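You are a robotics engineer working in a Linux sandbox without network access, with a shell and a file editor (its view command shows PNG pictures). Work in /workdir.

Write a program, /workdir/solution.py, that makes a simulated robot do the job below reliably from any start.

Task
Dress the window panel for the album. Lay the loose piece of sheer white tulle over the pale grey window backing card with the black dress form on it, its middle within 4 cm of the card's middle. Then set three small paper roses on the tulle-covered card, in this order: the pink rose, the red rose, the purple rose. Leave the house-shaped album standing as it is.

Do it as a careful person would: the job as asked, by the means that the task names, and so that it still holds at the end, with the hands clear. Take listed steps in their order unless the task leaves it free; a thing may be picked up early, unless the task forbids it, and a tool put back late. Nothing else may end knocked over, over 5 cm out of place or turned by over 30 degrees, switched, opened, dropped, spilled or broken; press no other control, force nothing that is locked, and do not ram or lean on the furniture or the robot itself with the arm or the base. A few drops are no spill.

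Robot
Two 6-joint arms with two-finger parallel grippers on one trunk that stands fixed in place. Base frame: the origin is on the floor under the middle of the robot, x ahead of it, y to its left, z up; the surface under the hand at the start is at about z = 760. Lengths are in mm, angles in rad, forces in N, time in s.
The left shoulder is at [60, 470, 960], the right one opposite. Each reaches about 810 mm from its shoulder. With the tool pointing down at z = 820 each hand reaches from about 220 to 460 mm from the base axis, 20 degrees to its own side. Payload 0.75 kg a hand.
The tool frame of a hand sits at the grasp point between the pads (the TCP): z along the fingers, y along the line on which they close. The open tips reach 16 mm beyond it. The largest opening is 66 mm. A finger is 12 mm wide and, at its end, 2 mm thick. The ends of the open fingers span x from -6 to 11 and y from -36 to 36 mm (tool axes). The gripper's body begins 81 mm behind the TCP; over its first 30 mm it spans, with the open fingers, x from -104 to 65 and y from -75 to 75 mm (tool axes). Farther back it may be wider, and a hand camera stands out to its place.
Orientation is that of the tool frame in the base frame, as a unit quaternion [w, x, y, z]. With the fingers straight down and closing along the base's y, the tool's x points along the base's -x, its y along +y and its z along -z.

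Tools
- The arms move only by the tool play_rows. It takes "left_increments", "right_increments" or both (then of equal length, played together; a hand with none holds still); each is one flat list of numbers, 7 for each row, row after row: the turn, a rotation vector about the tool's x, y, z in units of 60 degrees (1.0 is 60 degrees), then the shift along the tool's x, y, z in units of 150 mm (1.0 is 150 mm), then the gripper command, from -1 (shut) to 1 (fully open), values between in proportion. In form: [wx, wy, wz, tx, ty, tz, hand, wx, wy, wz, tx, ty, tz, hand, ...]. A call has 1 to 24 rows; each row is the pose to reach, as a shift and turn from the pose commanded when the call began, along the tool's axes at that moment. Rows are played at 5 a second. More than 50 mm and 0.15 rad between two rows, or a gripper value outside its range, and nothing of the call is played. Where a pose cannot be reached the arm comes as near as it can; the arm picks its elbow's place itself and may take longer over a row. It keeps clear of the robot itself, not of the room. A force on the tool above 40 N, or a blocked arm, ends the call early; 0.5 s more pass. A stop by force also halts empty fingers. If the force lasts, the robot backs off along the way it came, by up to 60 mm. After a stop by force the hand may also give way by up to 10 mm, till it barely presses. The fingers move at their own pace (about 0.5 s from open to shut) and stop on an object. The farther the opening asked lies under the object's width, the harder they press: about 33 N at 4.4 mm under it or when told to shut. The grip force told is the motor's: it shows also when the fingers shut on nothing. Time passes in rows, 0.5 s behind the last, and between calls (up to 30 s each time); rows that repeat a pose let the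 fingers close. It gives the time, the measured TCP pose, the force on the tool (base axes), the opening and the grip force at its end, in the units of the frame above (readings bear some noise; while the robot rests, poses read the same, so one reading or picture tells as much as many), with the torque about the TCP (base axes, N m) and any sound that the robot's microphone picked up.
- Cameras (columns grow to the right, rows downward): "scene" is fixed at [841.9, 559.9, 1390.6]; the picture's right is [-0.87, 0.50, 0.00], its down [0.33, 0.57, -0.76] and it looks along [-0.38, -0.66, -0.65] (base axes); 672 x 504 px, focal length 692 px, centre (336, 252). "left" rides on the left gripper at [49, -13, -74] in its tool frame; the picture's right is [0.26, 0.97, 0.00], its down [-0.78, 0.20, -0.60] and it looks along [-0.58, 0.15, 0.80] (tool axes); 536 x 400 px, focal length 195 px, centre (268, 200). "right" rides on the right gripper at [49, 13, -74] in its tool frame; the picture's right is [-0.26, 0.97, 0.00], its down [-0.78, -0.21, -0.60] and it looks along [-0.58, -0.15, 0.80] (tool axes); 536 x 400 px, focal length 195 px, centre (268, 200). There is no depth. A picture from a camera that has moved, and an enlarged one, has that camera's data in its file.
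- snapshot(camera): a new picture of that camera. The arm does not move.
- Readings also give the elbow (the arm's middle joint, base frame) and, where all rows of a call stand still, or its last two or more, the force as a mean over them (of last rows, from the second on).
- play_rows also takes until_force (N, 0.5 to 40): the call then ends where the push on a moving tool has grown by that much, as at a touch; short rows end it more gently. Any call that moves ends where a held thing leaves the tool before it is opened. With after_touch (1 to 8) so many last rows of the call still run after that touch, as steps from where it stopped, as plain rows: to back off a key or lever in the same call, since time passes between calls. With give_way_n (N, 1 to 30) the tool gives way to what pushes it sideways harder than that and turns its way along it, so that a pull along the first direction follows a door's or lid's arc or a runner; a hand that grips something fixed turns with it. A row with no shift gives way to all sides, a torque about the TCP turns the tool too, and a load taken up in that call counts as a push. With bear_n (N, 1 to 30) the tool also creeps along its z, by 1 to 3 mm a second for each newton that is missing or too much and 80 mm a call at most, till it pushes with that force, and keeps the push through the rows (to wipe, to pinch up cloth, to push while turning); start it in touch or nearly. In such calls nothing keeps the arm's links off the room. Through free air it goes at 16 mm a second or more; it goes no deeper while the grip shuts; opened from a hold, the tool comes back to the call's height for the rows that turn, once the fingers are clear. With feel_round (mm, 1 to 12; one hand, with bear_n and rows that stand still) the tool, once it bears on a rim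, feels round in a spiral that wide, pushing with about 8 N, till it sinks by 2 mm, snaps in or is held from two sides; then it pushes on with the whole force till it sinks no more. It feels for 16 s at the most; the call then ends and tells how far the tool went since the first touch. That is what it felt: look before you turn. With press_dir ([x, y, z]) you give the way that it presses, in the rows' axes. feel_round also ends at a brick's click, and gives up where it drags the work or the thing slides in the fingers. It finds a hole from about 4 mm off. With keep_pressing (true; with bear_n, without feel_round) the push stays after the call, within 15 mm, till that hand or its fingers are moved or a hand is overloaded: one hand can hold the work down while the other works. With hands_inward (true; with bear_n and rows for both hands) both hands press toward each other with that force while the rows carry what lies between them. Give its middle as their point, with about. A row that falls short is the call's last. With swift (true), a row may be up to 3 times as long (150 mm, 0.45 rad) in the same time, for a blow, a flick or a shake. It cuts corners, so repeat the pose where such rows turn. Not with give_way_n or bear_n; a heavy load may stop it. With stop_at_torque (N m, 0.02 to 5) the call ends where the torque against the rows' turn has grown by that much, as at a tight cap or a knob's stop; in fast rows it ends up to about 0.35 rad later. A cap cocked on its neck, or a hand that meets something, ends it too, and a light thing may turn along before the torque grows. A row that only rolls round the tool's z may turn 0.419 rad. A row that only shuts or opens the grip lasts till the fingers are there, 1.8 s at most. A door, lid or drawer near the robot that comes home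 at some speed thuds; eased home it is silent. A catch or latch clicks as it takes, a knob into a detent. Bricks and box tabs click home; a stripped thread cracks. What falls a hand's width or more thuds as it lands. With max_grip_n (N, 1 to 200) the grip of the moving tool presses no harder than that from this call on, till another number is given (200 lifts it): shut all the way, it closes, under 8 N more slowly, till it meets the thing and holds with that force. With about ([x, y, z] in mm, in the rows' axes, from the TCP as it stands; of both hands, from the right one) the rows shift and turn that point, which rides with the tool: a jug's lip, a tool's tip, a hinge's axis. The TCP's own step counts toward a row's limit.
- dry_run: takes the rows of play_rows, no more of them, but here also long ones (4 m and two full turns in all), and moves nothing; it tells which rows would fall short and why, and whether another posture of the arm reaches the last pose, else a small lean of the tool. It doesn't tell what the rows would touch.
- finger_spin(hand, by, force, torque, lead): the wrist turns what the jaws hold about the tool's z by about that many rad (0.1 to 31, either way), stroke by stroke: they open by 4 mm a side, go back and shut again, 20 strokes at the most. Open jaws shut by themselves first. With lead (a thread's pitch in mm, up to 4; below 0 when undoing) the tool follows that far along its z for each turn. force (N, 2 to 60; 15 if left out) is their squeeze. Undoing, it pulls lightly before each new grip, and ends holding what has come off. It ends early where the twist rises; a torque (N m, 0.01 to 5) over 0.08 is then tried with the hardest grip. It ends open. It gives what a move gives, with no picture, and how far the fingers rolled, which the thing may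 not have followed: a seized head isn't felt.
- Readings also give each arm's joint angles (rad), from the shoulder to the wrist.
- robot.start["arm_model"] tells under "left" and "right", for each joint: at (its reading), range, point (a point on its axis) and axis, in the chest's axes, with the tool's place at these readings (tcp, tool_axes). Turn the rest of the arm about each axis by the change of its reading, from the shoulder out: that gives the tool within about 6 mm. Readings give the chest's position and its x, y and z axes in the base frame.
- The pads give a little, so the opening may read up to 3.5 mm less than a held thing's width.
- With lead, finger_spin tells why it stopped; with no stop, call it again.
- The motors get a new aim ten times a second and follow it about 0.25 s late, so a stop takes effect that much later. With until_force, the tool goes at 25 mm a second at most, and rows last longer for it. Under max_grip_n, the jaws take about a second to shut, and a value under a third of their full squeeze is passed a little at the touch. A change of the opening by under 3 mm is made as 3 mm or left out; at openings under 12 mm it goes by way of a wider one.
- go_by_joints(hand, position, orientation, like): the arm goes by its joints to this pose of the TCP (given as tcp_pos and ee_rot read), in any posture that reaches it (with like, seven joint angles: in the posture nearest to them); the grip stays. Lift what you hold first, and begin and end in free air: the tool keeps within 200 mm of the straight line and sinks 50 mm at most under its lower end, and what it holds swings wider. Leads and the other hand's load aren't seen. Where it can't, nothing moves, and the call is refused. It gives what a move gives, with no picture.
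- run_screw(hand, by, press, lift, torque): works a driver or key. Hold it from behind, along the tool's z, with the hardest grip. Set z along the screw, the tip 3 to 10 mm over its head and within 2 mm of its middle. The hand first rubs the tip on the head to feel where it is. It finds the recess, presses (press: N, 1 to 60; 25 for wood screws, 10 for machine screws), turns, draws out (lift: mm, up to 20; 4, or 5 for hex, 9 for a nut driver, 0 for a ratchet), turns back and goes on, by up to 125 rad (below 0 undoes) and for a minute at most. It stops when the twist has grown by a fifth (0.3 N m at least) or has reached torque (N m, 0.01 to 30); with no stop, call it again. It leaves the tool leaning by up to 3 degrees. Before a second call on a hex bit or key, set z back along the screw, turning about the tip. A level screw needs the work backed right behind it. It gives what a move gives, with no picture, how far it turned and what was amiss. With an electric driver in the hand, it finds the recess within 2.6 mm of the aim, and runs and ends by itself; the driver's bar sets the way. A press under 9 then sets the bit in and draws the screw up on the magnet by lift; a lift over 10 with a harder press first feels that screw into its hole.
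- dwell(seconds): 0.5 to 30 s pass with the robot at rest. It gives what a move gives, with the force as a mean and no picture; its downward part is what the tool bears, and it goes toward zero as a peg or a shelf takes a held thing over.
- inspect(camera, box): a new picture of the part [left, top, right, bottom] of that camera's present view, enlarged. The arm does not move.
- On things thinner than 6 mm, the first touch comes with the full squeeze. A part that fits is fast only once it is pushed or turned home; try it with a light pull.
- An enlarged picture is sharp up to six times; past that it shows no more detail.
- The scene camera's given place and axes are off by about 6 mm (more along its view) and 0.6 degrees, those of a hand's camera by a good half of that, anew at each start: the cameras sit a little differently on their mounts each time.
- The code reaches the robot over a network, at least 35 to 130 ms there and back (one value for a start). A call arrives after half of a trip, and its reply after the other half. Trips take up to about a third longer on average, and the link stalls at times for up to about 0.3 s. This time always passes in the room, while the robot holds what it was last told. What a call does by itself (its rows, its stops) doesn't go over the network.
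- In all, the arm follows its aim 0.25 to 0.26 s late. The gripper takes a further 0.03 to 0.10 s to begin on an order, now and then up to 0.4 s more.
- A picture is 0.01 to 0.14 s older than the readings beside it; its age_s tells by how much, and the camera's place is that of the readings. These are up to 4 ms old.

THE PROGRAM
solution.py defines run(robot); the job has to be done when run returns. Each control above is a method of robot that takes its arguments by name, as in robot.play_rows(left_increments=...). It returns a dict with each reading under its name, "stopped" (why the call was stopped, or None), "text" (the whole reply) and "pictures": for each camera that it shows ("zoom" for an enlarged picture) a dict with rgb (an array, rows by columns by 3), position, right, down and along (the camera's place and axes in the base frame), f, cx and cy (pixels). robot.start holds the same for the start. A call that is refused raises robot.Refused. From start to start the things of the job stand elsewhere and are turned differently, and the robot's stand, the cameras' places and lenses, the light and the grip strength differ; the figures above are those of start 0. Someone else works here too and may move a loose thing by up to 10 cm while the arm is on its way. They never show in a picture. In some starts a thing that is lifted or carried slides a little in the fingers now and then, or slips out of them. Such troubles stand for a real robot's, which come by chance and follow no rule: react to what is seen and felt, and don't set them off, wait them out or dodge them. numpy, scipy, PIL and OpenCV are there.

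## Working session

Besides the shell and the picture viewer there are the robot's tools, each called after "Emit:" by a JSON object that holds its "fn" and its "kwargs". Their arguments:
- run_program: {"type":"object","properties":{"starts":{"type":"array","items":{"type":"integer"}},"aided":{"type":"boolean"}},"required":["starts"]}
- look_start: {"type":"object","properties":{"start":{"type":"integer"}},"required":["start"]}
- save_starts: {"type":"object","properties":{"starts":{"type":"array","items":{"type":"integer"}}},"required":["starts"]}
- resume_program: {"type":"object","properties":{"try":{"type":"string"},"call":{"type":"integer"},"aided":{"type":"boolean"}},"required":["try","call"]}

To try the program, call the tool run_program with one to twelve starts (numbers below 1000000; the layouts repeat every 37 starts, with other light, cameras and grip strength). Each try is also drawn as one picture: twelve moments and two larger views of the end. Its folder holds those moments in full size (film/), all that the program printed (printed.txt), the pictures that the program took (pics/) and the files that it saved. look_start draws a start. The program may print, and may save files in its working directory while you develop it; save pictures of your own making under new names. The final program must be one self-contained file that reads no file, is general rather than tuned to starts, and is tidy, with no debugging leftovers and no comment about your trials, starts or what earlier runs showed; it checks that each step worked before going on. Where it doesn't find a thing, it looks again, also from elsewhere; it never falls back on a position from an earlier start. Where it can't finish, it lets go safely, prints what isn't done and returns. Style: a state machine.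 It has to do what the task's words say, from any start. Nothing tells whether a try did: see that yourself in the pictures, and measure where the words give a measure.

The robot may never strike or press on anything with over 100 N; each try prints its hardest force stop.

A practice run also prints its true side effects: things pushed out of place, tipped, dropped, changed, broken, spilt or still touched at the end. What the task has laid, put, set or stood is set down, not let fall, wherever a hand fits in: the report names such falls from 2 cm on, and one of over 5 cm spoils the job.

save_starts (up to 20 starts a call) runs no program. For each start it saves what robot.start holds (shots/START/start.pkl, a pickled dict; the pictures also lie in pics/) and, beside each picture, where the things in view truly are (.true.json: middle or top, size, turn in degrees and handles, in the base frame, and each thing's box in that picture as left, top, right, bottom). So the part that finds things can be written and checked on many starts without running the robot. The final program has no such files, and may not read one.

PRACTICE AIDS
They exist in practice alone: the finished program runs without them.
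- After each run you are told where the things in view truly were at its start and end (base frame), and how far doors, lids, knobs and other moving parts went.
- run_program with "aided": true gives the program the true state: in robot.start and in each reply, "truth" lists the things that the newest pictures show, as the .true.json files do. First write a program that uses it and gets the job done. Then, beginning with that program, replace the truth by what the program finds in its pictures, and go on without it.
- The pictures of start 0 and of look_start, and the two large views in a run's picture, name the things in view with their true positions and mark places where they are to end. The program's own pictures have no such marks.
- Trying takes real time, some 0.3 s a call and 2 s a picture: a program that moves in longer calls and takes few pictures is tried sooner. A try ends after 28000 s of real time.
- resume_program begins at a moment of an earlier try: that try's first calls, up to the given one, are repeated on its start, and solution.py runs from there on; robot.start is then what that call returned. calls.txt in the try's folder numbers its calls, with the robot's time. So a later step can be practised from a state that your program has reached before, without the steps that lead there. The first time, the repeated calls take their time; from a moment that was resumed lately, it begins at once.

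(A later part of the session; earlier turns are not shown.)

Emit:
{"fn": "run_program", "kwargs": {"starts": [191,192,193,194,195,196,197,198,199,200,201,202]}}

```text
start 191: the program ran to its end; ended at 234 s after 155 calls; force stops 0; side effects: none; picture: runs/052_start191/film.png
truly, at the start (base frame, mm): tulle piece middle [304.0, -83.0, 763.0], its own corners [[258.0, -29.0, 760.0], [266.0, -136.0, 760.0], [348.0, -136.0, 760.0], [340.0, -29.0, 760.0]], 100% lying open; window backing top [467.0, -78.0, 763.0], turned -92.0 degrees; paper rose middle [407.0, 132.0, 764.0], turned -179.0 degrees; paper rose middle [625.0, 90.0, 764.0], turned 178.0 degrees; paper rose middle [409.0, 279.0, 764.0], turned -130.0 degrees; mini album middle [606.0, -212.0, 866.0], turned 180.0 degrees; album twine middle [502.0, -198.0, 861.0]; small tulle bow middle [569.0, -164.0, 969.0], its own corners [[594.0, -158.0, 995.0], [573.0, -158.0, 999.0], [549.0, -155.0, 994.0], [604.0, -160.0, 987.0]], 23% lying open; small tulle bow knot middle [568.0, -168.0, 954.0], turned to -0.1 degrees (shut 0.0, open 188.0); window backing middle [467.0, -78.0, 762.0], turned -90.0 degrees; dotted album page middle [607.0, -214.0, 850.0], turned to 2.8 degrees (shut 0.0, open 255.0); flowered album page middle [610.0, -196.0, 850.0], turned to 9.6 degrees (shut 0.0, open 255.0); craft mat top [527.0, -168.0, 761.0], turned -90.0 degrees; album cover middle [614.0, -160.0, 860.0], turned to 24.8 degrees (shut 0.0, open 255.0); striped album page middle [614.0, -192.0, 847.0], turned to 8.5 degrees (shut 0.0, open 255.0); large tulle bow knot middle [654.0, -184.0, 954.0], turned to -0.2 degrees (shut 0.0, open 188.0)
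truly, at the end (base frame, mm): tulle piece middle [477.0, -69.0, 767.0], its own corners [[423.0, -23.0, 763.0], [454.0, -126.0, 763.0], [521.0, -117.0, 769.0], [505.0, -13.0, 762.0]], 99% lying open; window backing top [467.0, -78.0, 763.0], turned -92.0 degrees; paper rose middle [446.0, -50.0, 770.0], turned -159.0 degrees; paper rose middle [461.0, -84.0, 768.0], turned 162.0 degrees; paper rose middle [465.0, -111.0, 767.0], turned -34.0 degrees; mini album middle [606.0, -212.0, 866.0], turned 180.0 degrees; album twine middle [502.0, -198.0, 861.0]; small tulle bow middle [569.0, -164.0, 969.0], its own corners [[594.0, -158.0, 995.0], [573.0, -158.0, 999.0], [549.0, -155.0, 994.0], [604.0, -160.0, 987.0]], 23% lying open; small tulle bow knot middle [568.0, -168.0, 954.0], turned to -0.1 degrees (shut 0.0, open 188.0); striped photo flap middle [564.0, -207.0, 826.0], turned to 0.0 degrees (shut 0.0, open 165.0); dotted album page middle [607.0, -214.0, 850.0], turned to 2.7 degrees (shut 0.0, open 255.0); flowered album page middle [610.0, -196.0, 850.0], turned to 9.6 degrees (shut 0.0, open 255.0); large tulle bow knot middle [654.0, -184.0, 954.0], turned to -0.2 degrees (shut 0.0, open 188.0); striped album page middle [614.0, -192.0, 847.0], turned to 8.4 degrees (shut 0.0, open 255.0)
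truly, parts that move: small tulle bow knot turns from 0 (shut) to 188 (open) degrees: -0.1 at the start, -0.1 to -0.1 on the way, -0.1 at the end; dotted album page turns from 0 (shut) to 255 (open) degrees: 2.8 at the start, 2.7 to 2.8 on the way, 2.7 at the end; flowered album page turns from 0 (shut) to 255 (open) degrees: 9.6 at the start, 9.6 to 9.6 on the way, 9.6 at the end; album cover turns from 0 (shut) to 255 (open) degrees: 24.8 at the start, 24.8 to 24.8 on the way, 24.8 at the end; striped album page turns from 0 (shut) to 255 (open) degrees: 8.5 at the start, 8.4 to 8.5 on the way, 8.4 at the end; large tulle bow knot turns from 0 (shut) to 188 (open) degrees: -0.2 at the start, -0.2 to -0.2 on the way, -0.2 at the end; striped photo flap turns from 0 (shut) to 165 (open) degrees: 0 at the start, 0 to 0 on the way, 0 at the end; desk lamp head turns from 0 (shut) to 50 (open) degrees: 0 at the start, 0 to 0 on the way, 0 at the end

start 192: the program ran to its end; ended at 258 s after 158 calls; force stops 0; side effects: none; picture: runs/052_start192/film.png
truly, at the start (base frame, mm): tulle piece middle [298.0, -203.0, 763.0], its own corners [[303.0, -132.0, 760.0], [234.0, -214.0, 760.0], [291.0, -272.0, 760.0], [361.0, -190.0, 760.0]], 100% lying open; window backing top [416.0, -315.0, 763.0], turned -137.0 degrees; paper rose middle [404.0, -127.0, 764.0], turned -78.0 degrees; paper rose middle [736.0, -213.0, 764.0], turned 136.0 degrees; paper rose middle [580.0, -75.0, 764.0], turned 139.0 degrees; mini album middle [378.0, -567.0, 866.0], turned -8.0 degrees; large tulle bow knot middle [326.0, -589.0, 954.0], turned to -0.2 degrees (shut 0.0, open 188.0); large tulle bow middle [320.0, -597.0, 956.0], its own corners [[376.0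, -613.0, 946.0], [307.0, -597.0, 978.0], [291.0, -596.0, 923.0], [268.0, -583.0, 932.0]], 33% lying open; dotted album page middle [377.0, -566.0, 850.0], turned to 2.7 degrees (shut 0.0, open 255.0); small tulle bow middle [408.0, -620.0, 969.0], its own corners [[383.0, -623.0, 995.0], [403.0, -625.0, 999.0], [427.0, -632.0, 994.0], [373.0, -620.0, 987.0]], 23% lying open; small tulle bow knot middle [409.0, -616.0, 954.0], turned to -0.1 degrees (shut 0.0, open 188.0); flowered album page middle [372.0, -582.0, 850.0], turned to 9.6 degrees (shut 0.0, open 255.0); striped album page middle [367.0, -587.0, 847.0], turned to 8.4 degrees (shut 0.0, open 255.0); craft mat top [395.0, -421.0, 761.0], turned -135.0 degrees; album cover middle [362.0, -618.0, 860.0], turned to 24.8 degrees (shut 0.0, open 255.0); window backing middle [416.0, -315.0, 762.0], turned -135.0 degrees
truly, at the end (base frame, mm): tulle piece middle [420.0, -327.0, 767.0], its own corners [[436.0, -259.0, 763.0], [357.0, -333.0, 763.0], [394.0, -386.0, 762.0], [483.0, -327.0, 762.0]], 96% lying open; window backing top [416.0, -315.0, 763.0], turned -137.0 degrees; paper rose middle [432.0, -289.0, 769.0], turned -47.0 degrees; paper rose middle [401.0, -307.0, 768.0], turned 107.0 degrees; paper rose middle [377.0, -331.0, 768.0], turned 114.0 degrees; mini album middle [378.0, -567.0, 866.0], turned -8.0 degrees; large tulle bow knot middle [326.0, -589.0, 954.0], turned to -0.2 degrees (shut 0.0, open 188.0); large tulle bow middle [320.0, -597.0, 956.0], its own corners [[376.0, -613.0, 946.0], [307.0, -597.0, 978.0], [291.0, -596.0, 923.0], [268.0, -583.0, 932.0]], 33% lying open; small tulle bow middle [408.0, -620.0, 969.0], its own corners [[383.0, -623.0, 995.0], [403.0, -625.0, 999.0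], [427.0, -632.0, 994.0], [373.0, -620.0, 987.0]], 23% lying open; small tulle bow knot middle [409.0, -616.0, 954.0], turned to -0.1 degrees (shut 0.0, open 188.0); dotted album page middle [377.0, -566.0, 850.0], turned to 2.7 degrees (shut 0.0, open 255.0); flowered album page middle [372.0, -582.0, 850.0], turned to 9.6 degrees (shut 0.0, open 255.0); striped album page middle [367.0, -587.0, 847.0], turned to 8.4 degrees (shut 0.0, open 255.0); album cover middle [362.0, -618.0, 860.0], turned to 24.8 degrees (shut 0.0, open 255.0); craft mat top [395.0, -421.0, 761.0], turned -135.0 degrees; window backing middle [416.0, -315.0, 762.0], turned -135.0 degrees
truly, parts that move: large tulle bow knot turns from 0 (shut) to 188 (open) degrees: -0.2 at the start, -0.2 to -0.2 on the way, -0.2 at the end; dotted album page turns from 0 (shut) to 255 (open) degrees: 2.7 at the start, 2.7 to 2.7 on the way, 2.7 at the end; small tulle bow knot turns from 0 (shut) to 188 (open) degrees: -0.1 at the start, -0.1 to -0.1 on the way, -0.1 at the end; flowered album page turns from 0 (shut) to 255 (open) degrees: 9.6 at the start, 9.6 to 9.6 on the way, 9.6 at the end; striped album page turns from 0 (shut) to 255 (open) degrees: 8.4 at the start, 8.4 to 8.4 on the way, 8.4 at the end; album cover turns from 0 (shut) to 255 (open) degrees: 24.8 at the start, 24.8 to 24.8 on the way, 24.8 at the end; desk lamp head turns from 0 (shut) to 50 (open) degrees: 0 at the start, 0 to 0 on the way, 0 at the end

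start 193: the program ran to its end; ended at 252 s after 168 calls; force stops 0; side effects: none; picture: runs/052_start193/film.png
truly, at the start (base frame, mm): tulle piece middle [304.0, 17.0, 763.0], its own corners [[258.0, 71.0, 760.0], [266.0, -36.0, 760.0], [348.0, -36.0, 760.0], [340.0, 71.0, 760.0]], 100% lying open; window backing top [467.0, 22.0, 763.0], turned -92.0 degrees; paper rose middle [383.0, 349.0, 764.0], turned 56.0 degrees; paper rose middle [635.0, 291.0, 764.0], turned -106.0 degrees; paper rose middle [311.0, 179.0, 764.0], turned 110.0 degrees; mini album middle [552.0, -241.0, 866.0], turned -44.0 degrees; large tulle bow middle [488.0, -230.0, 956.0], its own corners [[523.0, -276.0, 946.0], [478.0, -222.0, 978.0], [465.0, -213.0, 923.0], [454.0, -188.0, 932.0]], 31% lying open; large tulle bow knot middle [498.0, -227.0, 954.0], turned to -0.2 degrees (shut 0.0, open 188.0); card tag middle [504.0, -215.0, 825.0], turned -54.0 degrees; album cover middle [510.0, -272.0, 860.0], turned to 24.8 degrees (shut 0.0, open 255.0); small tulle bow middle [545.0, -300.0, 969.0], its own corners [[523.0, -288.0, 995.0], [538.0, -302.0, 999.0], [553.0, -321.0, 994.0], [517.0, -279.0, 987.0]], 23% lying open; small tulle bow knot middle [548.0, -298.0, 954.0], turned to -0.1 degrees (shut 0.0, open 188.0); striped album page middle [532.0, -250.0, 847.0], turned to 8.5 degrees (shut 0.0, open 255.0); flowered album page middle [538.0, -249.0, 850.0], turned to 9.6 degrees (shut 0.0, open 255.0); dotted album page middle [553.0, -239.0, 850.0], turned to 2.7 degrees (shut 0.0, open 255.0); window backing middle [467.0, 22.0, 762.0], turned -90.0 degrees
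truly, at the end (base frame, mm): tulle piece middle [479.0, 22.0, 767.0], its own corners [[440.0, 81.0, 764.0], [441.0, -27.0, 763.0], [509.0, -36.0, 767.0], [521.0, 68.0, 763.0]], 95% lying open; window backing top [467.0, 22.0, 763.0], turned -92.0 degrees; paper rose middle [464.0, 52.0, 768.0], turned 130.0 degrees; paper rose middle [459.0, 21.0, 768.0], turned -148.0 degrees; paper rose middle [446.0, -6.0, 767.0], turned 179.0 degrees; mini album middle [552.0, -241.0, 866.0], turned -44.0 degrees; small tulle bow middle [545.0, -300.0, 969.0], its own corners [[523.0, -288.0, 995.0], [538.0, -302.0, 999.0], [553.0, -322.0, 994.0], [517.0, -279.0, 987.0]], 23% lying open; small tulle bow knot middle [548.0, -298.0, 954.0], turned to -0.1 degrees (shut 0.0, open 188.0); large tulle bow middle [488.0, -230.0, 956.0], its own corners [[523.0, -276.0, 946.0], [478.0, -222.0, 978.0], [465.0, -213.0, 923.0], [454.0, -188.0, 932.0]], 31% lying open; large tulle bow knot middle [498.0, -227.0, 954.0], turned to -0.2 degrees (shut 0.0, open 188.0); album cover middle [510.0, -272.0, 860.0], turned to 24.8 degrees (shut 0.0, open 255.0); striped album page middle [532.0, -250.0, 847.0], turned to 8.4 degrees (shut 0.0, open 255.0); flowered album page middle [538.0, -249.0, 850.0], turned to 9.6 degrees (shut 0.0, open 255.0); album twine middle [617.0, -323.0, 861.0]; dotted album page middle [553.0, -239.0, 850.0], turned to 2.7 degrees (shut 0.0, open 255.0)
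truly, parts that move: large tulle bow knot turns from 0 (shut) to 188 (open) degrees: -0.2 at the start, -0.2 to -0.2 on the way, -0.2 at the end; album cover turns from 0 (shut) to 255 (open) degrees: 24.8 at the start, 24.8 to 24.8 on the way, 24.8 at the end; small tulle bow knot turns from 0 (shut) to 188 (open) degrees: -0.1 at the start, -0.1 to -0.1 on the way, -0.1 at the end; striped album page turns from 0 (shut) to 255 (open) degrees: 8.5 at the start, 8.4 to 8.5 on the way, 8.4 at the end; flowered album page turns from 0 (shut) to 255 (open) degrees: 9.6 at the start, 9.6 to 9.6 on the way, 9.6 at the end; dotted album page turns from 0 (shut) to 255 (open) degrees: 2.7 at the start, 2.7 to 2.7 on the way, 2.7 at the end; desk lamp head turns from 0 (shut) to 50 (open) degrees: 0 at the start, 0 to 0 on the way, 0 at the end

start 194: the program ran to its end; ended at 232 s after 149 calls; force stops 0; side effects: none; picture: runs/052_start194/film.png
truly, at the start (base frame, mm): tulle piece middle [304.0, 17.0, 763.0], its own corners [[258.0, 71.0, 760.0], [266.0, -36.0, 760.0], [348.0, -36.0, 760.0], [340.0, 71.0, 760.0]], 100% lying open; window backing top [467.0, 22.0, 763.0], turned -92.0 degrees; paper rose middle [387.0, 241.0, 764.0], turned 34.0 degrees; paper rose middle [568.0, 312.0, 764.0], turned -27.0 degrees; paper rose middle [287.0, 333.0, 764.0], turned -87.0 degrees; mini album middle [557.0, -236.0, 866.0], turned -148.0 degrees; small tulle bow middle [501.0, -215.0, 969.0], its own corners [[518.0, -197.0, 995.0], [501.0, -208.0, 999.0], [478.0, -217.0, 994.0], [528.0, -193.0, 987.0]], 24% lying open; small tulle bow knot middle [502.0, -219.0, 954.0], turned to -0.1 degrees (shut 0.0, open 188.0); album cover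 middle [537.0, -187.0, 860.0], turned to 24.8 degrees (shut 0.0, open 255.0); large tulle bow knot middle [583.0, -187.0, 954.0], turned to -0.3 degrees (shut 0.0, open 188.0); large tulle bow middle [583.0, -177.0, 956.0], its own corners [[529.0, -199.0, 946.0], [593.0, -169.0, 978.0], [605.0, -159.0, 923.0], [631.0, -154.0, 932.0]], 33% lying open; striped album page middle [553.0, -215.0, 847.0], turned to 8.5 degrees (shut 0.0, open 255.0); flowered album page middle [552.0, -221.0, 850.0], turned to 9.6 degrees (shut 0.0, open 255.0); dotted album page middle [559.0, -237.0, 850.0], turned to 2.8 degrees (shut 0.0, open 255.0); window backing middle [467.0, 22.0, 762.0], turned -90.0 degrees; craft mat top [527.0, -68.0, 761.0], turned -90.0 degrees
truly, at the end (base frame, mm): tulle piece middle [476.0, 27.0, 766.0], its own corners [[438.0, 87.0, 764.0], [434.0, -21.0, 763.0], [507.0, -31.0, 774.0], [519.0, 72.0, 762.0]], 100% lying open; window backing top [467.0, 22.0, 763.0], turned -92.0 degrees; paper rose middle [462.0, 50.0, 768.0], turned 61.0 degrees; paper rose middle [456.0, 25.0, 768.0], turned -57.0 degrees; paper rose middle [461.0, -15.0, 768.0], turned 17.0 degrees; mini album middle [557.0, -236.0, 866.0], turned -148.0 degrees; small tulle bow middle [501.0, -215.0, 969.0], its own corners [[518.0, -197.0, 995.0], [501.0, -208.0, 999.0], [478.0, -217.0, 994.0], [528.0, -193.0, 987.0]], 24% lying open; dotted album page middle [559.0, -237.0, 850.0], turned to 2.8 degrees (shut 0.0, open 255.0); flowered album page middle [552.0, -221.0, 850.0], turned to 9.6 degrees (shut 0.0, open 255.0); large tulle bow knot middle [583.0, -187.0, 954.0], turned to -0.3 degrees (shut 0.0, open 188.0); striped album page middle [553.0, -215.0, 847.0], turned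 to 8.4 degrees (shut 0.0, open 255.0); album cover middle [537.0, -187.0, 860.0], turned to 24.8 degrees (shut 0.0, open 255.0); large tulle bow middle [583.0, -177.0, 956.0], its own corners [[529.0, -199.0, 946.0], [593.0, -169.0, 978.0], [605.0, -159.0, 923.0], [631.0, -154.0, 932.0]], 33% lying open; card tag middle [593.0, -196.0, 825.0], turned -159.0 degrees
truly, parts that move: small tulle bow knot turns from 0 (shut) to 188 (open) degrees: -0.1 at the start, -0.1 to -0.1 on the way, -0.1 at the end; album cover turns from 0 (shut) to 255 (open) degrees: 24.8 at the start, 24.8 to 24.8 on the way, 24.8 at the end; large tulle bow knot turns from 0 (shut) to 188 (open) degrees: -0.3 at the start, -0.3 to -0.3 on the way, -0.3 at the end; striped album page turns from 0 (shut) to 255 (open) degrees: 8.5 at the start, 8.4 to 8.5 on the way, 8.4 at the end; flowered album page turns from 0 (shut) to 255 (open) degrees: 9.6 at the start, 9.6 to 9.6 on the way, 9.6 at the end; dotted album page turns from 0 (shut) to 255 (open) degrees: 2.8 at the start, 2.8 to 2.8 on the way, 2.8 at the end; desk lamp head turns from 0 (shut) to 50 (open) degrees: 0 at the start, 0 to 0 on the way, 0 at the end

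start 195: the program ran to its end; ended at 234 s after 154 calls; force stops 0; side effects: none; picture: runs/052_start195/film.png
truly, at the start (base frame, mm): tulle piece middle [304.0, -33.0, 763.0], its own corners [[258.0, 21.0, 760.0], [266.0, -86.0, 760.0], [348.0, -86.0, 760.0], [340.0, 21.0, 760.0]], 100% lying open; window backing top [467.0, -28.0, 763.0], turned -92.0 degrees; paper rose middle [466.0, 258.0, 764.0], turned -175.0 degrees; paper rose middle [660.0, 227.0, 764.0], turned -10.0 degrees; paper rose middle [411.0, 258.0, 764.0], turned 81.0 degrees; mini album middle [553.0, -286.0, 866.0], turned -138.0 degrees; small tulle bow middle [494.0, -275.0, 969.0], its own corners [[508.0, -254.0, 995.0], [493.0, -268.0, 999.0], [473.0, -282.0, 994.0], [517.0, -248.0, 987.0]], 23% lying open; small tulle bow knot middle [496.0, -279.0, 954.0], turned to -0.0 degrees (shut 0.0, open 188.0); large tulle bow knot middle [570.0, -232.0, 954.0], turned to -0.1 degrees (shut 0.0, open 188.0); large tulle bow middle [568.0, -223.0, 956.0], its own corners [[520.0, -255.0, 946.0], [576.0, -213.0, 978.0], [587.0, -201.0, 924.0], [611.0, -191.0, 932.0]], 32% lying open; album cover middle [525.0, -242.0, 860.0], turned to 24.8 degrees (shut 0.0, open 255.0); flowered album page middle [546.0, -272.0, 850.0], turned to 9.6 degrees (shut 0.0, open 255.0); striped album page middle [545.0, -265.0, 847.0], turned to 8.5 degrees (shut 0.0, open 255.0); dotted album page middle [555.0, -287.0, 850.0], turned to 2.7 degrees (shut 0.0, open 255.0); window backing middle [467.0, -28.0, 762.0], turned -90.0 degrees; card tag middle [581.0, -240.0, 825.0], turned -148.0 degrees
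truly, at the end (base frame, mm): tulle piece middle [478.0, -33.0, 766.0], its own corners [[434.0, 22.0, 763.0], [443.0, -85.0, 763.0], [513.0, -89.0, 771.0], [516.0, 17.0, 763.0]], 100% lying open; window backing top [467.0, -28.0, 763.0], turned -92.0 degrees; paper rose middle [455.0, 0.0, 770.0], turned 134.0 degrees; paper rose middle [458.0, -32.0, 770.0], turned -50.0 degrees; paper rose middle [458.0, -65.0, 767.0], turned 33.0 degrees; mini album middle [553.0, -286.0, 866.0], turned -138.0 degrees; small tulle bow middle [494.0, -275.0, 969.0], its own corners [[508.0, -254.0, 995.0], [493.0, -268.0, 999.0], [473.0, -282.0, 994.0], [517.0, -248.0, 987.0]], 22% lying open; large tulle bow knot middle [570.0, -232.0, 954.0], turned to -0.1 degrees (shut 0.0, open 188.0); dotted album page middle [555.0, -287.0, 850.0], turned to 2.7 degrees (shut 0.0, open 255.0); flowered album page middle [546.0, -272.0, 850.0], turned to 9.6 degrees (shut 0.0, open 255.0); album cover middle [525.0, -242.0, 860.0], turned to 24.8 degrees (shut 0.0, open 255.0); striped album page middle [545.0, -265.0, 847.0], turned to 8.5 degrees (shut 0.0, open 255.0); large tulle bow middle [568.0, -223.0, 956.0], its own corners [[520.0, -255.0, 946.0], [576.0, -213.0, 978.0], [587.0, -201.0, 923.0], [611.0, -191.0, 932.0]], 32% lying open; card tag middle [581.0, -240.0, 825.0], turned -148.0 degrees
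truly, parts that move: small tulle bow knot turns from 0 (shut) to 188 (open) degrees: -0 at the start, -0 to -0 on the way, -0 at the end; large tulle bow knot turns from 0 (shut) to 188 (open) degrees: -0.1 at the start, -0.1 to -0.1 on the way, -0.1 at the end; album cover turns from 0 (shut) to 255 (open) degrees: 24.8 at the start, 24.8 to 24.8 on the way, 24.8 at the end; flowered album page turns from 0 (shut) to 255 (open) degrees: 9.6 at the start, 9.6 to 9.6 on the way, 9.6 at the end; striped album page turns from 0 (shut) to 255 (open) degrees: 8.5 at the start, 8.5 to 8.5 on the way, 8.5 at the end; dotted album page turns from 0 (shut) to 255 (open) degrees: 2.7 at the start, 2.7 to 2.7 on the way, 2.7 at the end; desk lamp head turns from 0 (shut) to 50 (open) degrees: 0 at the start, 0 to 0 on the way, 0 at the end

start 196: the program ran to its end; ended at 256 s after 157 calls; force stops 0; side effects: none; picture: runs/052_start196/film.png
truly, at the start (base frame, mm): tulle piece middle [304.0, 17.0, 763.0], its own corners [[258.0, 71.0, 760.0], [266.0, -36.0, 760.0], [348.0, -36.0, 760.0], [340.0, 71.0, 760.0]], 100% lying open; window backing top [467.0, 22.0, 763.0], turned -92.0 degrees; paper rose middle [408.0, 325.0, 764.0], turned -45.0 degrees; paper rose middle [650.0, 285.0, 764.0], turned 154.0 degrees; paper rose middle [322.0, 127.0, 764.0], turned -143.0 degrees; mini album middle [561.0, -200.0, 866.0], turned -124.0 degrees; small tulle bow middle [501.0, -204.0, 969.0], its own corners [[509.0, -180.0, 995.0], [498.0, -197.0, 999.0], [481.0, -215.0, 994.0], [516.0, -172.0, 987.0]], 22% lying open; small tulle bow knot middle [504.0, -207.0, 954.0], turned to -0.2 degrees (shut 0.0, open 188.0); large tulle bow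 middle [560.0, -135.0, 956.0], its own corners [[521.0, -178.0, 946.0], [566.0, -124.0, 978.0], [573.0, -109.0, 923.0], [595.0, -95.0, 932.0]], 33% lying open; album cover middle [523.0, -164.0, 860.0], turned to 24.8 degrees (shut 0.0, open 255.0); striped album page middle [548.0, -182.0, 847.0], turned to 8.5 degrees (shut 0.0, open 255.0); flowered album page middle [550.0, -188.0, 850.0], turned to 9.6 degrees (shut 0.0, open 255.0); dotted album page middle [563.0, -200.0, 850.0], turned to 2.8 degrees (shut 0.0, open 255.0); window backing middle [467.0, 22.0, 762.0], turned -90.0 degrees; card tag middle [577.0, -149.0, 825.0], turned -134.0 degrees; craft mat top [527.0, -68.0, 761.0], turned -90.0 degrees
truly, at the end (base frame, mm): tulle piece middle [478.0, 22.0, 766.0], its own corners [[440.0, 82.0, 764.0], [437.0, -26.0, 763.0], [507.0, -37.0, 770.0], [522.0, 68.0, 762.0]], 100% lying open; window backing top [467.0, 21.0, 763.0], turned -92.0 degrees; paper rose middle [454.0, 50.0, 768.0], turned 24.0 degrees; paper rose middle [455.0, 23.0, 768.0], turned 130.0 degrees; paper rose middle [458.0, -9.0, 768.0], turned -101.0 degrees; mini album middle [561.0, -200.0, 866.0], turned -124.0 degrees; small tulle bow middle [501.0, -204.0, 969.0], its own corners [[509.0, -180.0, 995.0], [498.0, -197.0, 998.0], [481.0, -215.0, 994.0], [516.0, -172.0, 987.0]], 22% lying open; small tulle bow knot middle [504.0, -207.0, 954.0], turned to -0.3 degrees (shut 0.0, open 188.0); dotted album page middle [563.0, -200.0, 850.0], turned to 2.7 degrees (shut 0.0, open 255.0); album cover middle [523.0, -164.0, 860.0], turned to 24.9 degrees (shut 0.0, open 255.0); flowered album page middle [550.0, -188.0, 850.0], turned to 9.6 degrees (shut 0.0, open 255.0); striped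 album page middle [548.0, -182.0, 847.0], turned to 8.4 degrees (shut 0.0, open 255.0); large tulle bow middle [560.0, -135.0, 956.0], its own corners [[521.0, -178.0, 946.0], [566.0, -124.0, 978.0], [573.0, -109.0, 923.0], [595.0, -95.0, 932.0]], 33% lying open
truly, parts that move: small tulle bow knot turns from 0 (shut) to 188 (open) degrees: -0.2 at the start, -0.3 to -0.2 on the way, -0.3 at the end; album cover turns from 0 (shut) to 255 (open) degrees: 24.8 at the start, 24.8 to 24.9 on the way, 24.9 at the end; striped album page turns from 0 (shut) to 255 (open) degrees: 8.5 at the start, 8.4 to 8.5 on the way, 8.4 at the end; flowered album page turns from 0 (shut) to 255 (open) degrees: 9.6 at the start, 9.6 to 9.6 on the way, 9.6 at the end; dotted album page turns from 0 (shut) to 255 (open) degrees: 2.8 at the start, 2.7 to 2.8 on the way, 2.7 at the end; large tulle bow knot turns from 0 (shut) to 188 (open) degrees: -0.2 at the start, -0.2 to -0.2 on the way, -0.2 at the end; desk lamp head turns from 0 (shut) to 50 (open) degrees: 0 at the start, 0 to 0 on the way, 0 at the end

start 197: the program ran to its end; ended at 231 s after 148 calls; force stops 0; side effects: none; picture: runs/052_start197/film.png
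truly, at the start (base frame, mm): tulle piece middle [304.0, 67.0, 763.0], its own corners [[258.0, 121.0, 760.0], [266.0, 14.0, 760.0], [348.0, 14.0, 760.0], [340.0, 121.0, 760.0]], 100% lying open; window backing top [467.0, 72.0, 763.0], turned -92.0 degrees; paper rose middle [357.0, 374.0, 764.0], turned 153.0 degrees; paper rose middle [523.0, 289.0, 764.0], turned 91.0 degrees; paper rose middle [405.0, 282.0, 764.0], turned 34.0 degrees; mini album middle [624.0, -32.0, 866.0], turned 22.0 degrees; large tulle bow middle [589.0, -86.0, 956.0], its own corners [[645.0, -72.0, 946.0], [578.0, -92.0, 978.0], [564.0, -101.0, 923.0], [537.0, -101.0, 932.0]], 34% lying open; large tulle bow knot middle [590.0, -76.0, 954.0], turned to -0.1 degrees (shut 0.0, open 188.0); craft mat top [527.0, -18.0, 761.0], turned -90.0 degrees; striped album page middle [624.0, -54.0, 847.0], turned to 8.5 degrees (shut 0.0, open 255.0); album cover middle [636.0, -83.0, 860.0], turned to 24.8 degrees (shut 0.0, open 255.0); flowered album page middle [626.0, -47.0, 850.0], turned to 9.6 degrees (shut 0.0, open 255.0); dotted album page middle [622.0, -30.0, 850.0], turned to 2.7 degrees (shut 0.0, open 255.0); window backing middle [467.0, 72.0, 762.0], turned -90.0 degrees; small tulle bow knot middle [675.0, -57.0, 954.0], turned to -0.0 degrees (shut 0.0, open 188.0); small tulle bow middle [676.0, -62.0, 969.0], its own corners [[656.0, -77.0, 995.0], [675.0, -68.0, 999.0], [698.0, -63.0, 994.0], [646.0, -79.0, 987.0]], 23% lying open
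truly, at the end (base frame, mm): tulle piece middle [476.0, 76.0, 766.0], its own corners [[436.0, 134.0, 764.0], [437.0, 27.0, 763.0], [507.0, 18.0, 767.0], [518.0, 123.0, 763.0]], 100% lying open; window backing top [467.0, 72.0, 763.0], turned -92.0 degrees; paper rose middle [458.0, 100.0, 768.0], turned 54.0 degrees; paper rose middle [462.0, 70.0, 767.0], turned 92.0 degrees; paper rose middle [457.0, 45.0, 767.0], turned 116.0 degrees; mini album middle [624.0, -32.0, 866.0], turned 22.0 degrees
truly, parts that move: large tulle bow knot turns from 0 (shut) to 188 (open) degrees: -0.1 at the start, -0.1 to -0.1 on the way, -0.1 at the end; striped album page turns from 0 (shut) to 255 (open) degrees: 8.5 at the start, 8.5 to 8.5 on the way, 8.5 at the end; album cover turns from 0 (shut) to 255 (open) degrees: 24.8 at the start, 24.8 to 24.8 on the way, 24.8 at the end; flowered album page turns from 0 (shut) to 255 (open) degrees: 9.6 at the start, 9.6 to 9.6 on the way, 9.6 at the end; dotted album page turns from 0 (shut) to 255 (open) degrees: 2.7 at the start, 2.7 to 2.7 on the way, 2.7 at the end; small tulle bow knot turns from 0 (shut) to 188 (open) degrees: -0 at the start, -0 to -0 on the way, -0 at the end; desk lamp head turns from 0 (shut) to 50 (open) degrees: 0 at the start, 0 to 0 on the way, 0 at the end

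start 198: the program ran to its end; ended at 239 s after 153 calls; force stops 0; side effects: none; picture: runs/052_start198/film.png
truly, at the start (base frame, mm): tulle piece middle [304.0, 17.0, 763.0], its own corners [[258.0, 71.0, 760.0], [266.0, -36.0, 760.0], [348.0, -36.0, 760.0], [340.0, 71.0, 760.0]], 100% lying open; window backing top [467.0, 22.0, 763.0], turned -92.0 degrees; paper rose middle [326.0, 228.0, 764.0], turned 15.0 degrees; paper rose middle [633.0, 219.0, 764.0], turned 162.0 degrees; paper rose middle [339.0, 111.0, 764.0], turned -2.0 degrees; mini album middle [626.0, -208.0, 866.0], turned 49.0 degrees; window backing middle [467.0, 22.0, 762.0], turned -90.0 degrees; large tulle bow middle [618.0, -272.0, 956.0], its own corners [[663.0, -235.0, 946.0], [611.0, -283.0, 978.0], [602.0, -296.0, 923.0], [579.0, -308.0, 932.0]], 37% lying open; craft mat top [527.0, -68.0, 761.0], turned -90.0 degrees; dotted album page middle [624.0, -207.0, 850.0], turned to 2.7 degrees (shut 0.0, open 255.0); small tulle bow middle [686.0, -212.0, 969.0], its own corners [[674.0, -235.0, 995.0], [688.0, -219.0, 999.0], [707.0, -203.0, 994.0], [666.0, -241.0, 987.0]], 23% lying open; small tulle bow knot middle [683.0, -209.0, 954.0], turned to -0.1 degrees (shut 0.0, open 188.0); flowered album page middle [635.0, -221.0, 850.0], turned to 9.6 degrees (shut 0.0, open 255.0); striped album page middle [636.0, -227.0, 847.0], turned to 8.5 degrees (shut 0.0, open 255.0); album cover middle [659.0, -249.0, 860.0], turned to 24.8 degrees (shut 0.0, open 255.0); album twine middle [705.0, -139.0, 861.0]
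truly, at the end (base frame, mm): tulle piece middle [479.0, 26.0, 766.0], its own corners [[440.0, 86.0, 764.0], [439.0, -22.0, 763.0], [508.0, -33.0, 769.0], [522.0, 73.0, 762.0]], 96% lying open; window backing top [467.0, 22.0, 763.0], turned -92.0 degrees; paper rose middle [461.0, 53.0, 768.0], turned 105.0 degrees; paper rose middle [459.0, 21.0, 768.0], turned 140.0 degrees; paper rose middle [454.0, -4.0, 767.0], turned 15.0 degrees; mini album middle [626.0, -208.0, 866.0], turned 49.0 degrees; large tulle bow middle [618.0, -272.0, 956.0], its own corners [[663.0, -235.0, 946.0], [611.0, -283.0, 978.0], [602.0, -296.0, 923.0], [579.0, -308.0, 932.0]], 37% lying open; album cover middle [659.0, -249.0, 860.0], turned to 24.8 degrees (shut 0.0, open 255.0); striped album page middle [636.0, -227.0, 847.0], turned to 8.4 degrees (shut 0.0, open 255.0); flowered album page middle [635.0, -221.0, 850.0], turned to 9.6 degrees (shut 0.0, open 255.0); dotted album page middle [624.0, -207.0, 850.0], turned to 2.7 degrees (shut 0.0, open 255.0); small tulle bow middle [686.0, -212.0, 969.0], its own corners [[675.0, -235.0, 995.0], [688.0, -219.0, 999.0], [707.0, -203.0, 994.0], [666.0, -241.0, 987.0]], 23% lying open
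truly, parts that move: dotted album page turns from 0 (shut) to 255 (open) degrees: 2.7 at the start, 2.7 to 2.7 on the way, 2.7 at the end; small tulle bow knot turns from 0 (shut) to 188 (open) degrees: -0.1 at the start, -0.1 to -0.1 on the way, -0.1 at the end; flowered album page turns from 0 (shut) to 255 (open) degrees: 9.6 at the start, 9.6 to 9.6 on the way, 9.6 at the end; striped album page turns from 0 (shut) to 255 (open) degrees: 8.5 at the start, 8.4 to 8.5 on the way, 8.4 at the end; album cover turns from 0 (shut) to 255 (open) degrees: 24.8 at the start, 24.8 to 24.8 on the way, 24.8 at the end; desk lamp head turns from 0 (shut) to 50 (open) degrees: 0 at the start, 0 to 0 on the way, 0 at the end

start 199: the program ran to its end; ended at 257 s after 167 calls; force stops 1, the hardest at 40 N; side effects: none; picture: runs/052_start199/film.png
truly, at the start (base frame, mm): tulle piece middle [298.0, -203.0, 763.0], its own corners [[303.0, -132.0, 760.0], [234.0, -214.0, 760.0], [291.0, -272.0, 760.0], [361.0, -190.0, 760.0]], 100% lying open; window backing top [416.0, -315.0, 763.0], turned -137.0 degrees; paper rose middle [552.0, -78.0, 764.0], turned 5.0 degrees; paper rose middle [740.0, -252.0, 764.0], turned 18.0 degrees; paper rose middle [600.0, -120.0, 764.0], turned 126.0 degrees; mini album middle [298.0, -552.0, 866.0], turned 59.0 degrees; small tulle bow middle [358.0, -545.0, 969.0], its own corners [[351.0, -569.0, 995.0], [362.0, -551.0, 999.0], [377.0, -532.0, 994.0], [344.0, -577.0, 987.0]], 22% lying open; album twine middle [364.0, -470.0, 861.0]; large tulle bow knot middle [297.0, -608.0, 954.0], turned to -0.2 degrees (shut 0.0, open 188.0); striped photo flap middle [324.0, -519.0, 826.0], turned to 0.0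 degrees (shut 0.0, open 165.0); dotted album page middle [297.0, -551.0, 850.0], turned to 2.7 degrees (shut 0.0, open 255.0); large tulle bow middle [302.0, -616.0, 956.0], its own corners [[340.0, -572.0, 946.0], [297.0, -628.0, 978.0], [291.0, -643.0, 923.0], [269.0, -658.0, 932.0]], 32% lying open; flowered album page middle [310.0, -563.0, 850.0], turned to 9.6 degrees (shut 0.0, open 255.0); striped album page middle [312.0, -569.0, 847.0], turned to 8.5 degrees (shut 0.0, open 255.0); album cover middle [338.0, -586.0, 860.0], turned to 24.8 degrees (shut 0.0, open 255.0); craft mat top [395.0, -421.0, 761.0], turned -135.0 degrees
truly, at the end (base frame, mm): tulle piece middle [412.0, -319.0, 766.0], its own corners [[436.0, -252.0, 764.0], [349.0, -317.0, 763.0], [381.0, -376.0, 762.0], [475.0, -325.0, 763.0]], 100% lying open; window backing top [416.0, -315.0, 763.0], turned -137.0 degrees; paper rose middle [425.0, -287.0, 768.0], turned -51.0 degrees; paper rose middle [403.0, -304.0, 768.0], turned 1.0 degrees; paper rose middle [387.0, -320.0, 768.0], turned 105.0 degrees; mini album middle [298.0, -552.0, 866.0], turned 59.0 degrees; small tulle bow middle [358.0, -545.0, 969.0], its own corners [[351.0, -569.0, 995.0], [362.0, -551.0, 999.0], [377.0, -532.0, 994.0], [344.0, -577.0, 987.0]], 22% lying open; small tulle bow knot middle [355.0, -542.0, 954.0], turned to -0.1 degrees (shut 0.0, open 188.0); large tulle bow knot middle [297.0, -608.0, 954.0], turned to -0.2 degrees (shut 0.0, open 188.0); large tulle bow middle [302.0, -616.0, 956.0], its own corners [[340.0, -572.0, 946.0], [297.0, -628.0, 978.0], [291.0, -643.0, 923.0], [269.0, -658.0, 932.0]], 32% lying open; album twine middle [364.0, -470.0, 861.0]; dotted album page middle [297.0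, -551.0, 850.0], turned to 2.7 degrees (shut 0.0, open 255.0); album cover middle [338.0, -586.0, 860.0], turned to 24.8 degrees (shut 0.0, open 255.0); flowered album page middle [310.0, -563.0, 850.0], turned to 9.6 degrees (shut 0.0, open 255.0); striped album page middle [312.0, -569.0, 847.0], turned to 8.4 degrees (shut 0.0, open 255.0); striped photo flap middle [324.0, -519.0, 826.0], turned to 0.0 degrees (shut 0.0, open 165.0)
truly, parts that move: large tulle bow knot turns from 0 (shut) to 188 (open) degrees: -0.2 at the start, -0.2 to -0.2 on the way, -0.2 at the end; striped photo flap turns from 0 (shut) to 165 (open) degrees: 0 at the start, 0 to 0 on the way, 0 at the end; dotted album page turns from 0 (shut) to 255 (open) degrees: 2.7 at the start, 2.7 to 2.7 on the way, 2.7 at the end; flowered album page turns from 0 (shut) to 255 (open) degrees: 9.6 at the start, 9.6 to 9.6 on the way, 9.6 at the end; striped album page turns from 0 (shut) to 255 (open) degrees: 8.5 at the start, 8.4 to 8.5 on the way, 8.4 at the end; album cover turns from 0 (shut) to 255 (open) degrees: 24.8 at the start, 24.8 to 24.8 on the way, 24.8 at the end; small tulle bow knot turns from 0 (shut) to 188 (open) degrees: -0.1 at the start, -0.1 to -0.1 on the way, -0.1 at the end; desk lamp head turns from 0 (shut) to 50 (open) degrees: 0 at the start, 0 to 0 on the way, 0 at the end

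start 200: the program ran to its end; ended at 236 s after 158 calls; force stops 0; side effects: none; picture: runs/052_start200/film.png
truly, at the start (base frame, mm): tulle piece middle [304.0, 17.0, 763.0], its own corners [[258.0, 71.0, 760.0], [266.0, -36.0, 760.0], [348.0, -36.0, 760.0], [340.0, 71.0, 760.0]], 100% lying open; window backing top [467.0, 22.0, 763.0], turned -92.0 degrees; paper rose middle [343.0, 167.0, 764.0], turned -48.0 degrees; paper rose middle [514.0, 346.0, 764.0], turned -9.0 degrees; paper rose middle [388.0, 292.0, 764.0], turned -123.0 degrees; mini album middle [529.0, -200.0, 866.0], turned 20.0 degrees; large tulle bow middle [492.0, -253.0, 956.0], its own corners [[549.0, -241.0, 946.0], [481.0, -259.0, 978.0], [467.0, -267.0, 923.0], [440.0, -266.0, 932.0]], 33% lying open; dotted album page middle [528.0, -199.0, 850.0], turned to 2.8 degrees (shut 0.0, open 255.0); small tulle bow middle [580.0, -232.0, 969.0], its own corners [[560.0, -246.0, 995.0], [579.0, -239.0, 999.0], [603.0, -234.0, 994.0], [549.0, -248.0, 987.0]], 23% lying open; small tulle bow knot middle [580.0, -228.0, 954.0], turned to -0.1 degrees (shut 0.0, open 188.0); flowered album page middle [531.0, -216.0, 850.0], turned to 9.6 degrees (shut 0.0, open 255.0); striped album page middle [529.0, -222.0, 847.0], turned to 8.5 degrees (shut 0.0, open 255.0); album cover middle [539.0, -252.0, 860.0], turned to 24.8 degrees (shut 0.0, open 255.0); window backing middle [467.0, 22.0, 762.0], turned -90.0 degrees; craft mat top [527.0, -68.0, 761.0], turned -90.0 degrees
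truly, at the end (base frame, mm): tulle piece middle [466.0, 21.0, 766.0], its own corners [[429.0, 81.0, 764.0], [424.0, -27.0, 763.0], [495.0, -39.0, 768.0], [510.0, 65.0, 763.0]], 98% lying open; window backing top [467.0, 22.0, 763.0], turned -92.0 degrees; paper rose middle [455.0, 50.0, 768.0], turned 44.0 degrees; paper rose middle [455.0, 26.0, 768.0], turned -27.0 degrees; paper rose middle [451.0, -5.0, 768.0], turned -37.0 degrees; mini album middle [529.0, -200.0, 866.0], turned 20.0 degrees; large tulle bow middle [492.0, -253.0, 956.0], its own corners [[549.0, -241.0, 946.0], [481.0, -259.0, 978.0], [467.0, -267.0, 923.0], [440.0, -266.0, 932.0]], 33% lying open; small tulle bow middle [580.0, -232.0, 969.0], its own corners [[560.0, -246.0, 995.0], [579.0, -239.0, 999.0], [603.0, -234.0, 994.0], [549.0, -248.0, 987.0]], 23% lying open; album cover middle [539.0, -252.0, 860.0], turned to 24.8 degrees (shut 0.0, open 255.0); striped album page middle [529.0, -222.0, 847.0], turned to 8.5 degrees (shut 0.0, open 255.0); flowered album page middle [531.0, -216.0, 850.0], turned to 9.6 degrees (shut 0.0, open 255.0); dotted album page middle [528.0, -199.0, 850.0], turned to 2.7 degrees (shut 0.0, open 255.0)
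truly, parts that move: dotted album page turns from 0 (shut) to 255 (open) degrees: 2.8 at the start, 2.7 to 2.8 on the way, 2.7 at the end; small tulle bow knot turns from 0 (shut) to 188 (open) degrees: -0.1 at the start, -0.1 to -0.1 on the way, -0.1 at the end; flowered album page turns from 0 (shut) to 255 (open) degrees: 9.6 at the start, 9.6 to 9.6 on the way, 9.6 at the end; striped album page turns from 0 (shut) to 255 (open) degrees: 8.5 at the start, 8.5 to 8.5 on the way, 8.5 at the end; album cover turns from 0 (shut) to 255 (open) degrees: 24.8 at the start, 24.8 to 24.8 on the way, 24.8 at the end; large tulle bow knot turns from 0 (shut) to 188 (open) degrees: -0.2 at the start, -0.2 to -0.2 on the way, -0.2 at the end; desk lamp head turns from 0 (shut) to 50 (open) degrees: 0 at the start, 0 to 0 on the way, 0 at the end

start 201: the program ran to its end; ended at 269 s after 174 calls; force stops 0; side effects: none; picture: runs/052_start201/film.png
truly, at the start (base frame, mm): tulle piece middle [304.0, -33.0, 763.0], its own corners [[258.0, 21.0, 760.0], [266.0, -86.0, 760.0], [348.0, -86.0, 760.0], [340.0, 21.0, 760.0]], 100% lying open; window backing top [467.0, -28.0, 763.0], turned -92.0 degrees; paper rose middle [363.0, 275.0, 764.0], turned -63.0 degrees; paper rose middle [589.0, 214.0, 764.0], turned -121.0 degrees; paper rose middle [478.0, 306.0, 764.0], turned 61.0 degrees; mini album middle [607.0, -309.0, 866.0], turned 161.0 degrees; album twine middle [513.0, -262.0, 861.0]; small tulle bow knot middle [586.0, -256.0, 954.0], turned to -0.0 degrees (shut 0.0, open 188.0); small tulle bow middle [588.0, -252.0, 969.0], its own corners [[613.0, -254.0, 995.0], [593.0, -247.0, 999.0], [571.0, -236.0, 994.0], [622.0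, -259.0, 987.0]], 23% lying open; craft mat top [527.0, -118.0, 761.0], turned -90.0 degrees; window backing middle [467.0, -28.0, 762.0], turned -90.0 degrees; dotted album page middle [607.0, -311.0, 850.0], turned to 2.8 degrees (shut 0.0, open 255.0); flowered album page middle [616.0, -295.0, 850.0], turned to 9.6 degrees (shut 0.0, open 255.0); album cover middle [632.0, -263.0, 860.0], turned to 24.8 degrees (shut 0.0, open 255.0); striped album page middle [621.0, -292.0, 847.0], turned to 8.4 degrees (shut 0.0, open 255.0); large tulle bow knot middle [662.0, -298.0, 954.0], turned to -0.1 degrees (shut 0.0, open 188.0)
truly, at the end (base frame, mm): tulle piece middle [478.0, -24.0, 766.0], its own corners [[425.0, 22.0, 764.0], [452.0, -82.0, 763.0], [520.0, -73.0, 765.0], [507.0, 31.0, 764.0]], 98% lying open; window backing top [467.0, -28.0, 763.0], turned -92.0 degrees; paper rose middle [449.0, 0.0, 768.0], turned 20.0 degrees; paper rose middle [455.0, -27.0, 768.0], turned -141.0 degrees; paper rose middle [456.0, -62.0, 767.0], turned 131.0 degrees; mini album middle [607.0, -309.0, 866.0], turned 161.0 degrees; album twine middle [513.0, -262.0, 861.0]; small tulle bow middle [588.0, -252.0, 969.0], its own corners [[613.0, -254.0, 995.0], [593.0, -247.0, 999.0], [571.0, -236.0, 994.0], [622.0, -259.0, 987.0]], 23% lying open; striped photo flap middle [569.0, -291.0, 826.0], turned to 0.0 degrees (shut 0.0, open 165.0); dotted album page middle [607.0, -311.0, 850.0], turned to 2.8 degrees (shut 0.0, open 255.0); flowered album page middle [616.0, -295.0, 850.0], turned to 9.6 degrees (shut 0.0, open 255.0); striped album page middle [621.0, -292.0, 847.0], turned to 8.4 degrees (shut 0.0, open 255.0); large tulle bow middle [669.0, -291.0, 956.0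], its own corners [[618.0, -264.0, 946.0], [682.0, -294.0, 978.0], [698.0, -297.0, 924.0], [718.0, -314.0, 932.0]], 32% lying open; album cover middle [632.0, -263.0, 860.0], turned to 24.8 degrees (shut 0.0, open 255.0)
truly, parts that move: small tulle bow knot turns from 0 (shut) to 188 (open) degrees: -0 at the start, -0 to -0 on the way, -0 at the end; dotted album page turns from 0 (shut) to 255 (open) degrees: 2.8 at the start, 2.8 to 2.8 on the way, 2.8 at the end; flowered album page turns from 0 (shut) to 255 (open) degrees: 9.6 at the start, 9.6 to 9.6 on the way, 9.6 at the end; album cover turns from 0 (shut) to 255 (open) degrees: 24.8 at the start, 24.8 to 24.8 on the way, 24.8 at the end; striped album page turns from 0 (shut) to 255 (open) degrees: 8.4 at the start, 8.4 to 8.4 on the way, 8.4 at the end; large tulle bow knot turns from 0 (shut) to 188 (open) degrees: -0.1 at the start, -0.1 to -0.1 on the way, -0.1 at the end; striped photo flap turns from 0 (shut) to 165 (open) degrees: 0 at the start, 0 to 0 on the way, 0 at the end; desk lamp head turns from 0 (shut) to 50 (open) degrees: 0 at the start, 0 to 0 on the way, 0 at the end

start 202: the program ran to its end; ended at 236 s after 152 calls; force stops 0; side effects: none; picture: runs/052_start202/film.png
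truly, at the start (base frame, mm): tulle piece middle [304.0, -33.0, 763.0], its own corners [[258.0, 21.0, 760.0], [266.0, -86.0, 760.0], [348.0, -86.0, 760.0], [340.0, 21.0, 760.0]], 100% lying open; window backing top [467.0, -28.0, 763.0], turned -92.0 degrees; paper rose middle [443.0, 296.0, 764.0], turned -7.0 degrees; paper rose middle [643.0, 186.0, 764.0], turned -37.0 degrees; paper rose middle [381.0, 166.0, 764.0], turned 173.0 degrees; mini album middle [624.0, -279.0, 866.0], turned -60.0 degrees; large tulle bow middle [565.0, -251.0, 955.0], its own corners [[587.0, -305.0, 946.0], [557.0, -242.0, 977.0], [548.0, -228.0, 923.0], [544.0, -202.0, 932.0]], 31% lying open; large tulle bow knot middle [575.0, -251.0, 954.0], turned to -0.8 degrees (shut 0.0, open 188.0); small tulle bow middle [601.0, -335.0, 969.0], its own corners [[583.0, -317.0, 995.0], [594.0, -335.0, 998.0], [603.0, -357.0, 994.0], [579.0, -307.0, 987.0]], 24% lying open; small tulle bow knot middle [605.0, -333.0, 954.0], turned to -0.5 degrees (shut 0.0, open 188.0); window backing middle [467.0, -28.0, 762.0], turned -90.0 degrees; album cover middle [575.0, -298.0, 860.0], turned to 24.8 degrees (shut 0.0, open 255.0); striped album page middle [602.0, -282.0, 847.0], turned to 8.5 degrees (shut 0.0, open 255.0); flowered album page middle [609.0, -284.0, 850.0], turned to 9.6 degrees (shut 0.0, open 255.0); dotted album page middle [625.0, -277.0, 850.0], turned to 2.7 degrees (shut 0.0, open 255.0); craft mat top [527.0, -118.0, 761.0], turned -90.0 degrees
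truly, at the end (base frame, mm): tulle piece middle [476.0, -27.0, 767.0], its own corners [[417.0, 12.0, 764.0], [460.0, -87.0, 763.0], [526.0, -69.0, 765.0], [497.0, 32.0, 765.0]], 100% lying open; window backing top [467.0, -28.0, 763.0], turned -92.0 degrees; paper rose middle [451.0, -3.0, 768.0], turned 1.0 degrees; paper rose middle [450.0, -25.0, 768.0], turned -50.0 degrees; paper rose middle [465.0, -60.0, 768.0], turned -88.0 degrees; mini album middle [624.0, -279.0, 866.0], turned -60.0 degrees; small tulle bow middle [601.0, -335.0, 969.0], its own corners [[583.0, -317.0, 995.0], [594.0, -335.0, 998.0], [603.0, -357.0, 994.0], [579.0, -307.0, 987.0]], 24% lying open; small tulle bow knot middle [605.0, -333.0, 954.0], turned to -0.5 degrees (shut 0.0, open 188.0); large tulle bow middle [565.0, -251.0, 955.0], its own corners [[587.0, -305.0, 946.0], [557.0, -242.0, 977.0], [548.0, -228.0, 923.0], [544.0, -202.0, 932.0]], 31% lying open; large tulle bow knot middle [575.0, -251.0, 954.0], turned to -0.8 degrees (shut 0.0, open 188.0); album cover middle [575.0, -298.0, 860.0], turned to 24.8 degrees (shut 0.0, open 255.0); window frame middle [554.0, 555.0, 761.0], turned -93.0 degrees; striped album page middle [602.0, -282.0, 847.0], turned to 8.4 degrees (shut 0.0, open 255.0); flowered album page middle [609.0, -284.0, 850.0], turned to 9.6 degrees (shut 0.0, open 255.0); album twine middle [664.0, -376.0, 861.0]; dotted album page middle [625.0, -277.0, 850.0], turned to 2.7 degrees (shut 0.0, open 255.0)
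truly, parts that move: large tulle bow knot turns from 0 (shut) to 188 (open) degrees: -0.8 at the start, -0.8 to -0.8 on the way, -0.8 at the end; small tulle bow knot turns from 0 (shut) to 188 (open) degrees: -0.5 at the start, -0.5 to -0.5 on the way, -0.5 at the end; album cover turns from 0 (shut) to 255 (open) degrees: 24.8 at the start, 24.8 to 24.8 on the way, 24.8 at the end; striped album page turns from 0 (shut) to 255 (open) degrees: 8.5 at the start, 8.4 to 8.5 on the way, 8.4 at the end; flowered album page turns from 0 (shut) to 255 (open) degrees: 9.6 at the start, 9.6 to 9.6 on the way, 9.6 at the end; dotted album page turns from 0 (shut) to 255 (open) degrees: 2.7 at the start, 2.7 to 2.7 on the way, 2.7 at the end; desk lamp head turns from 0 (shut) to 50 (open) degrees: 0 at the start, 0 to 0 on the way, 0 at the end; striped photo flap turns from 0 (shut) to 165 (open) degrees: 0 at the start, 0 to 0 on the way, 0 at the end
```

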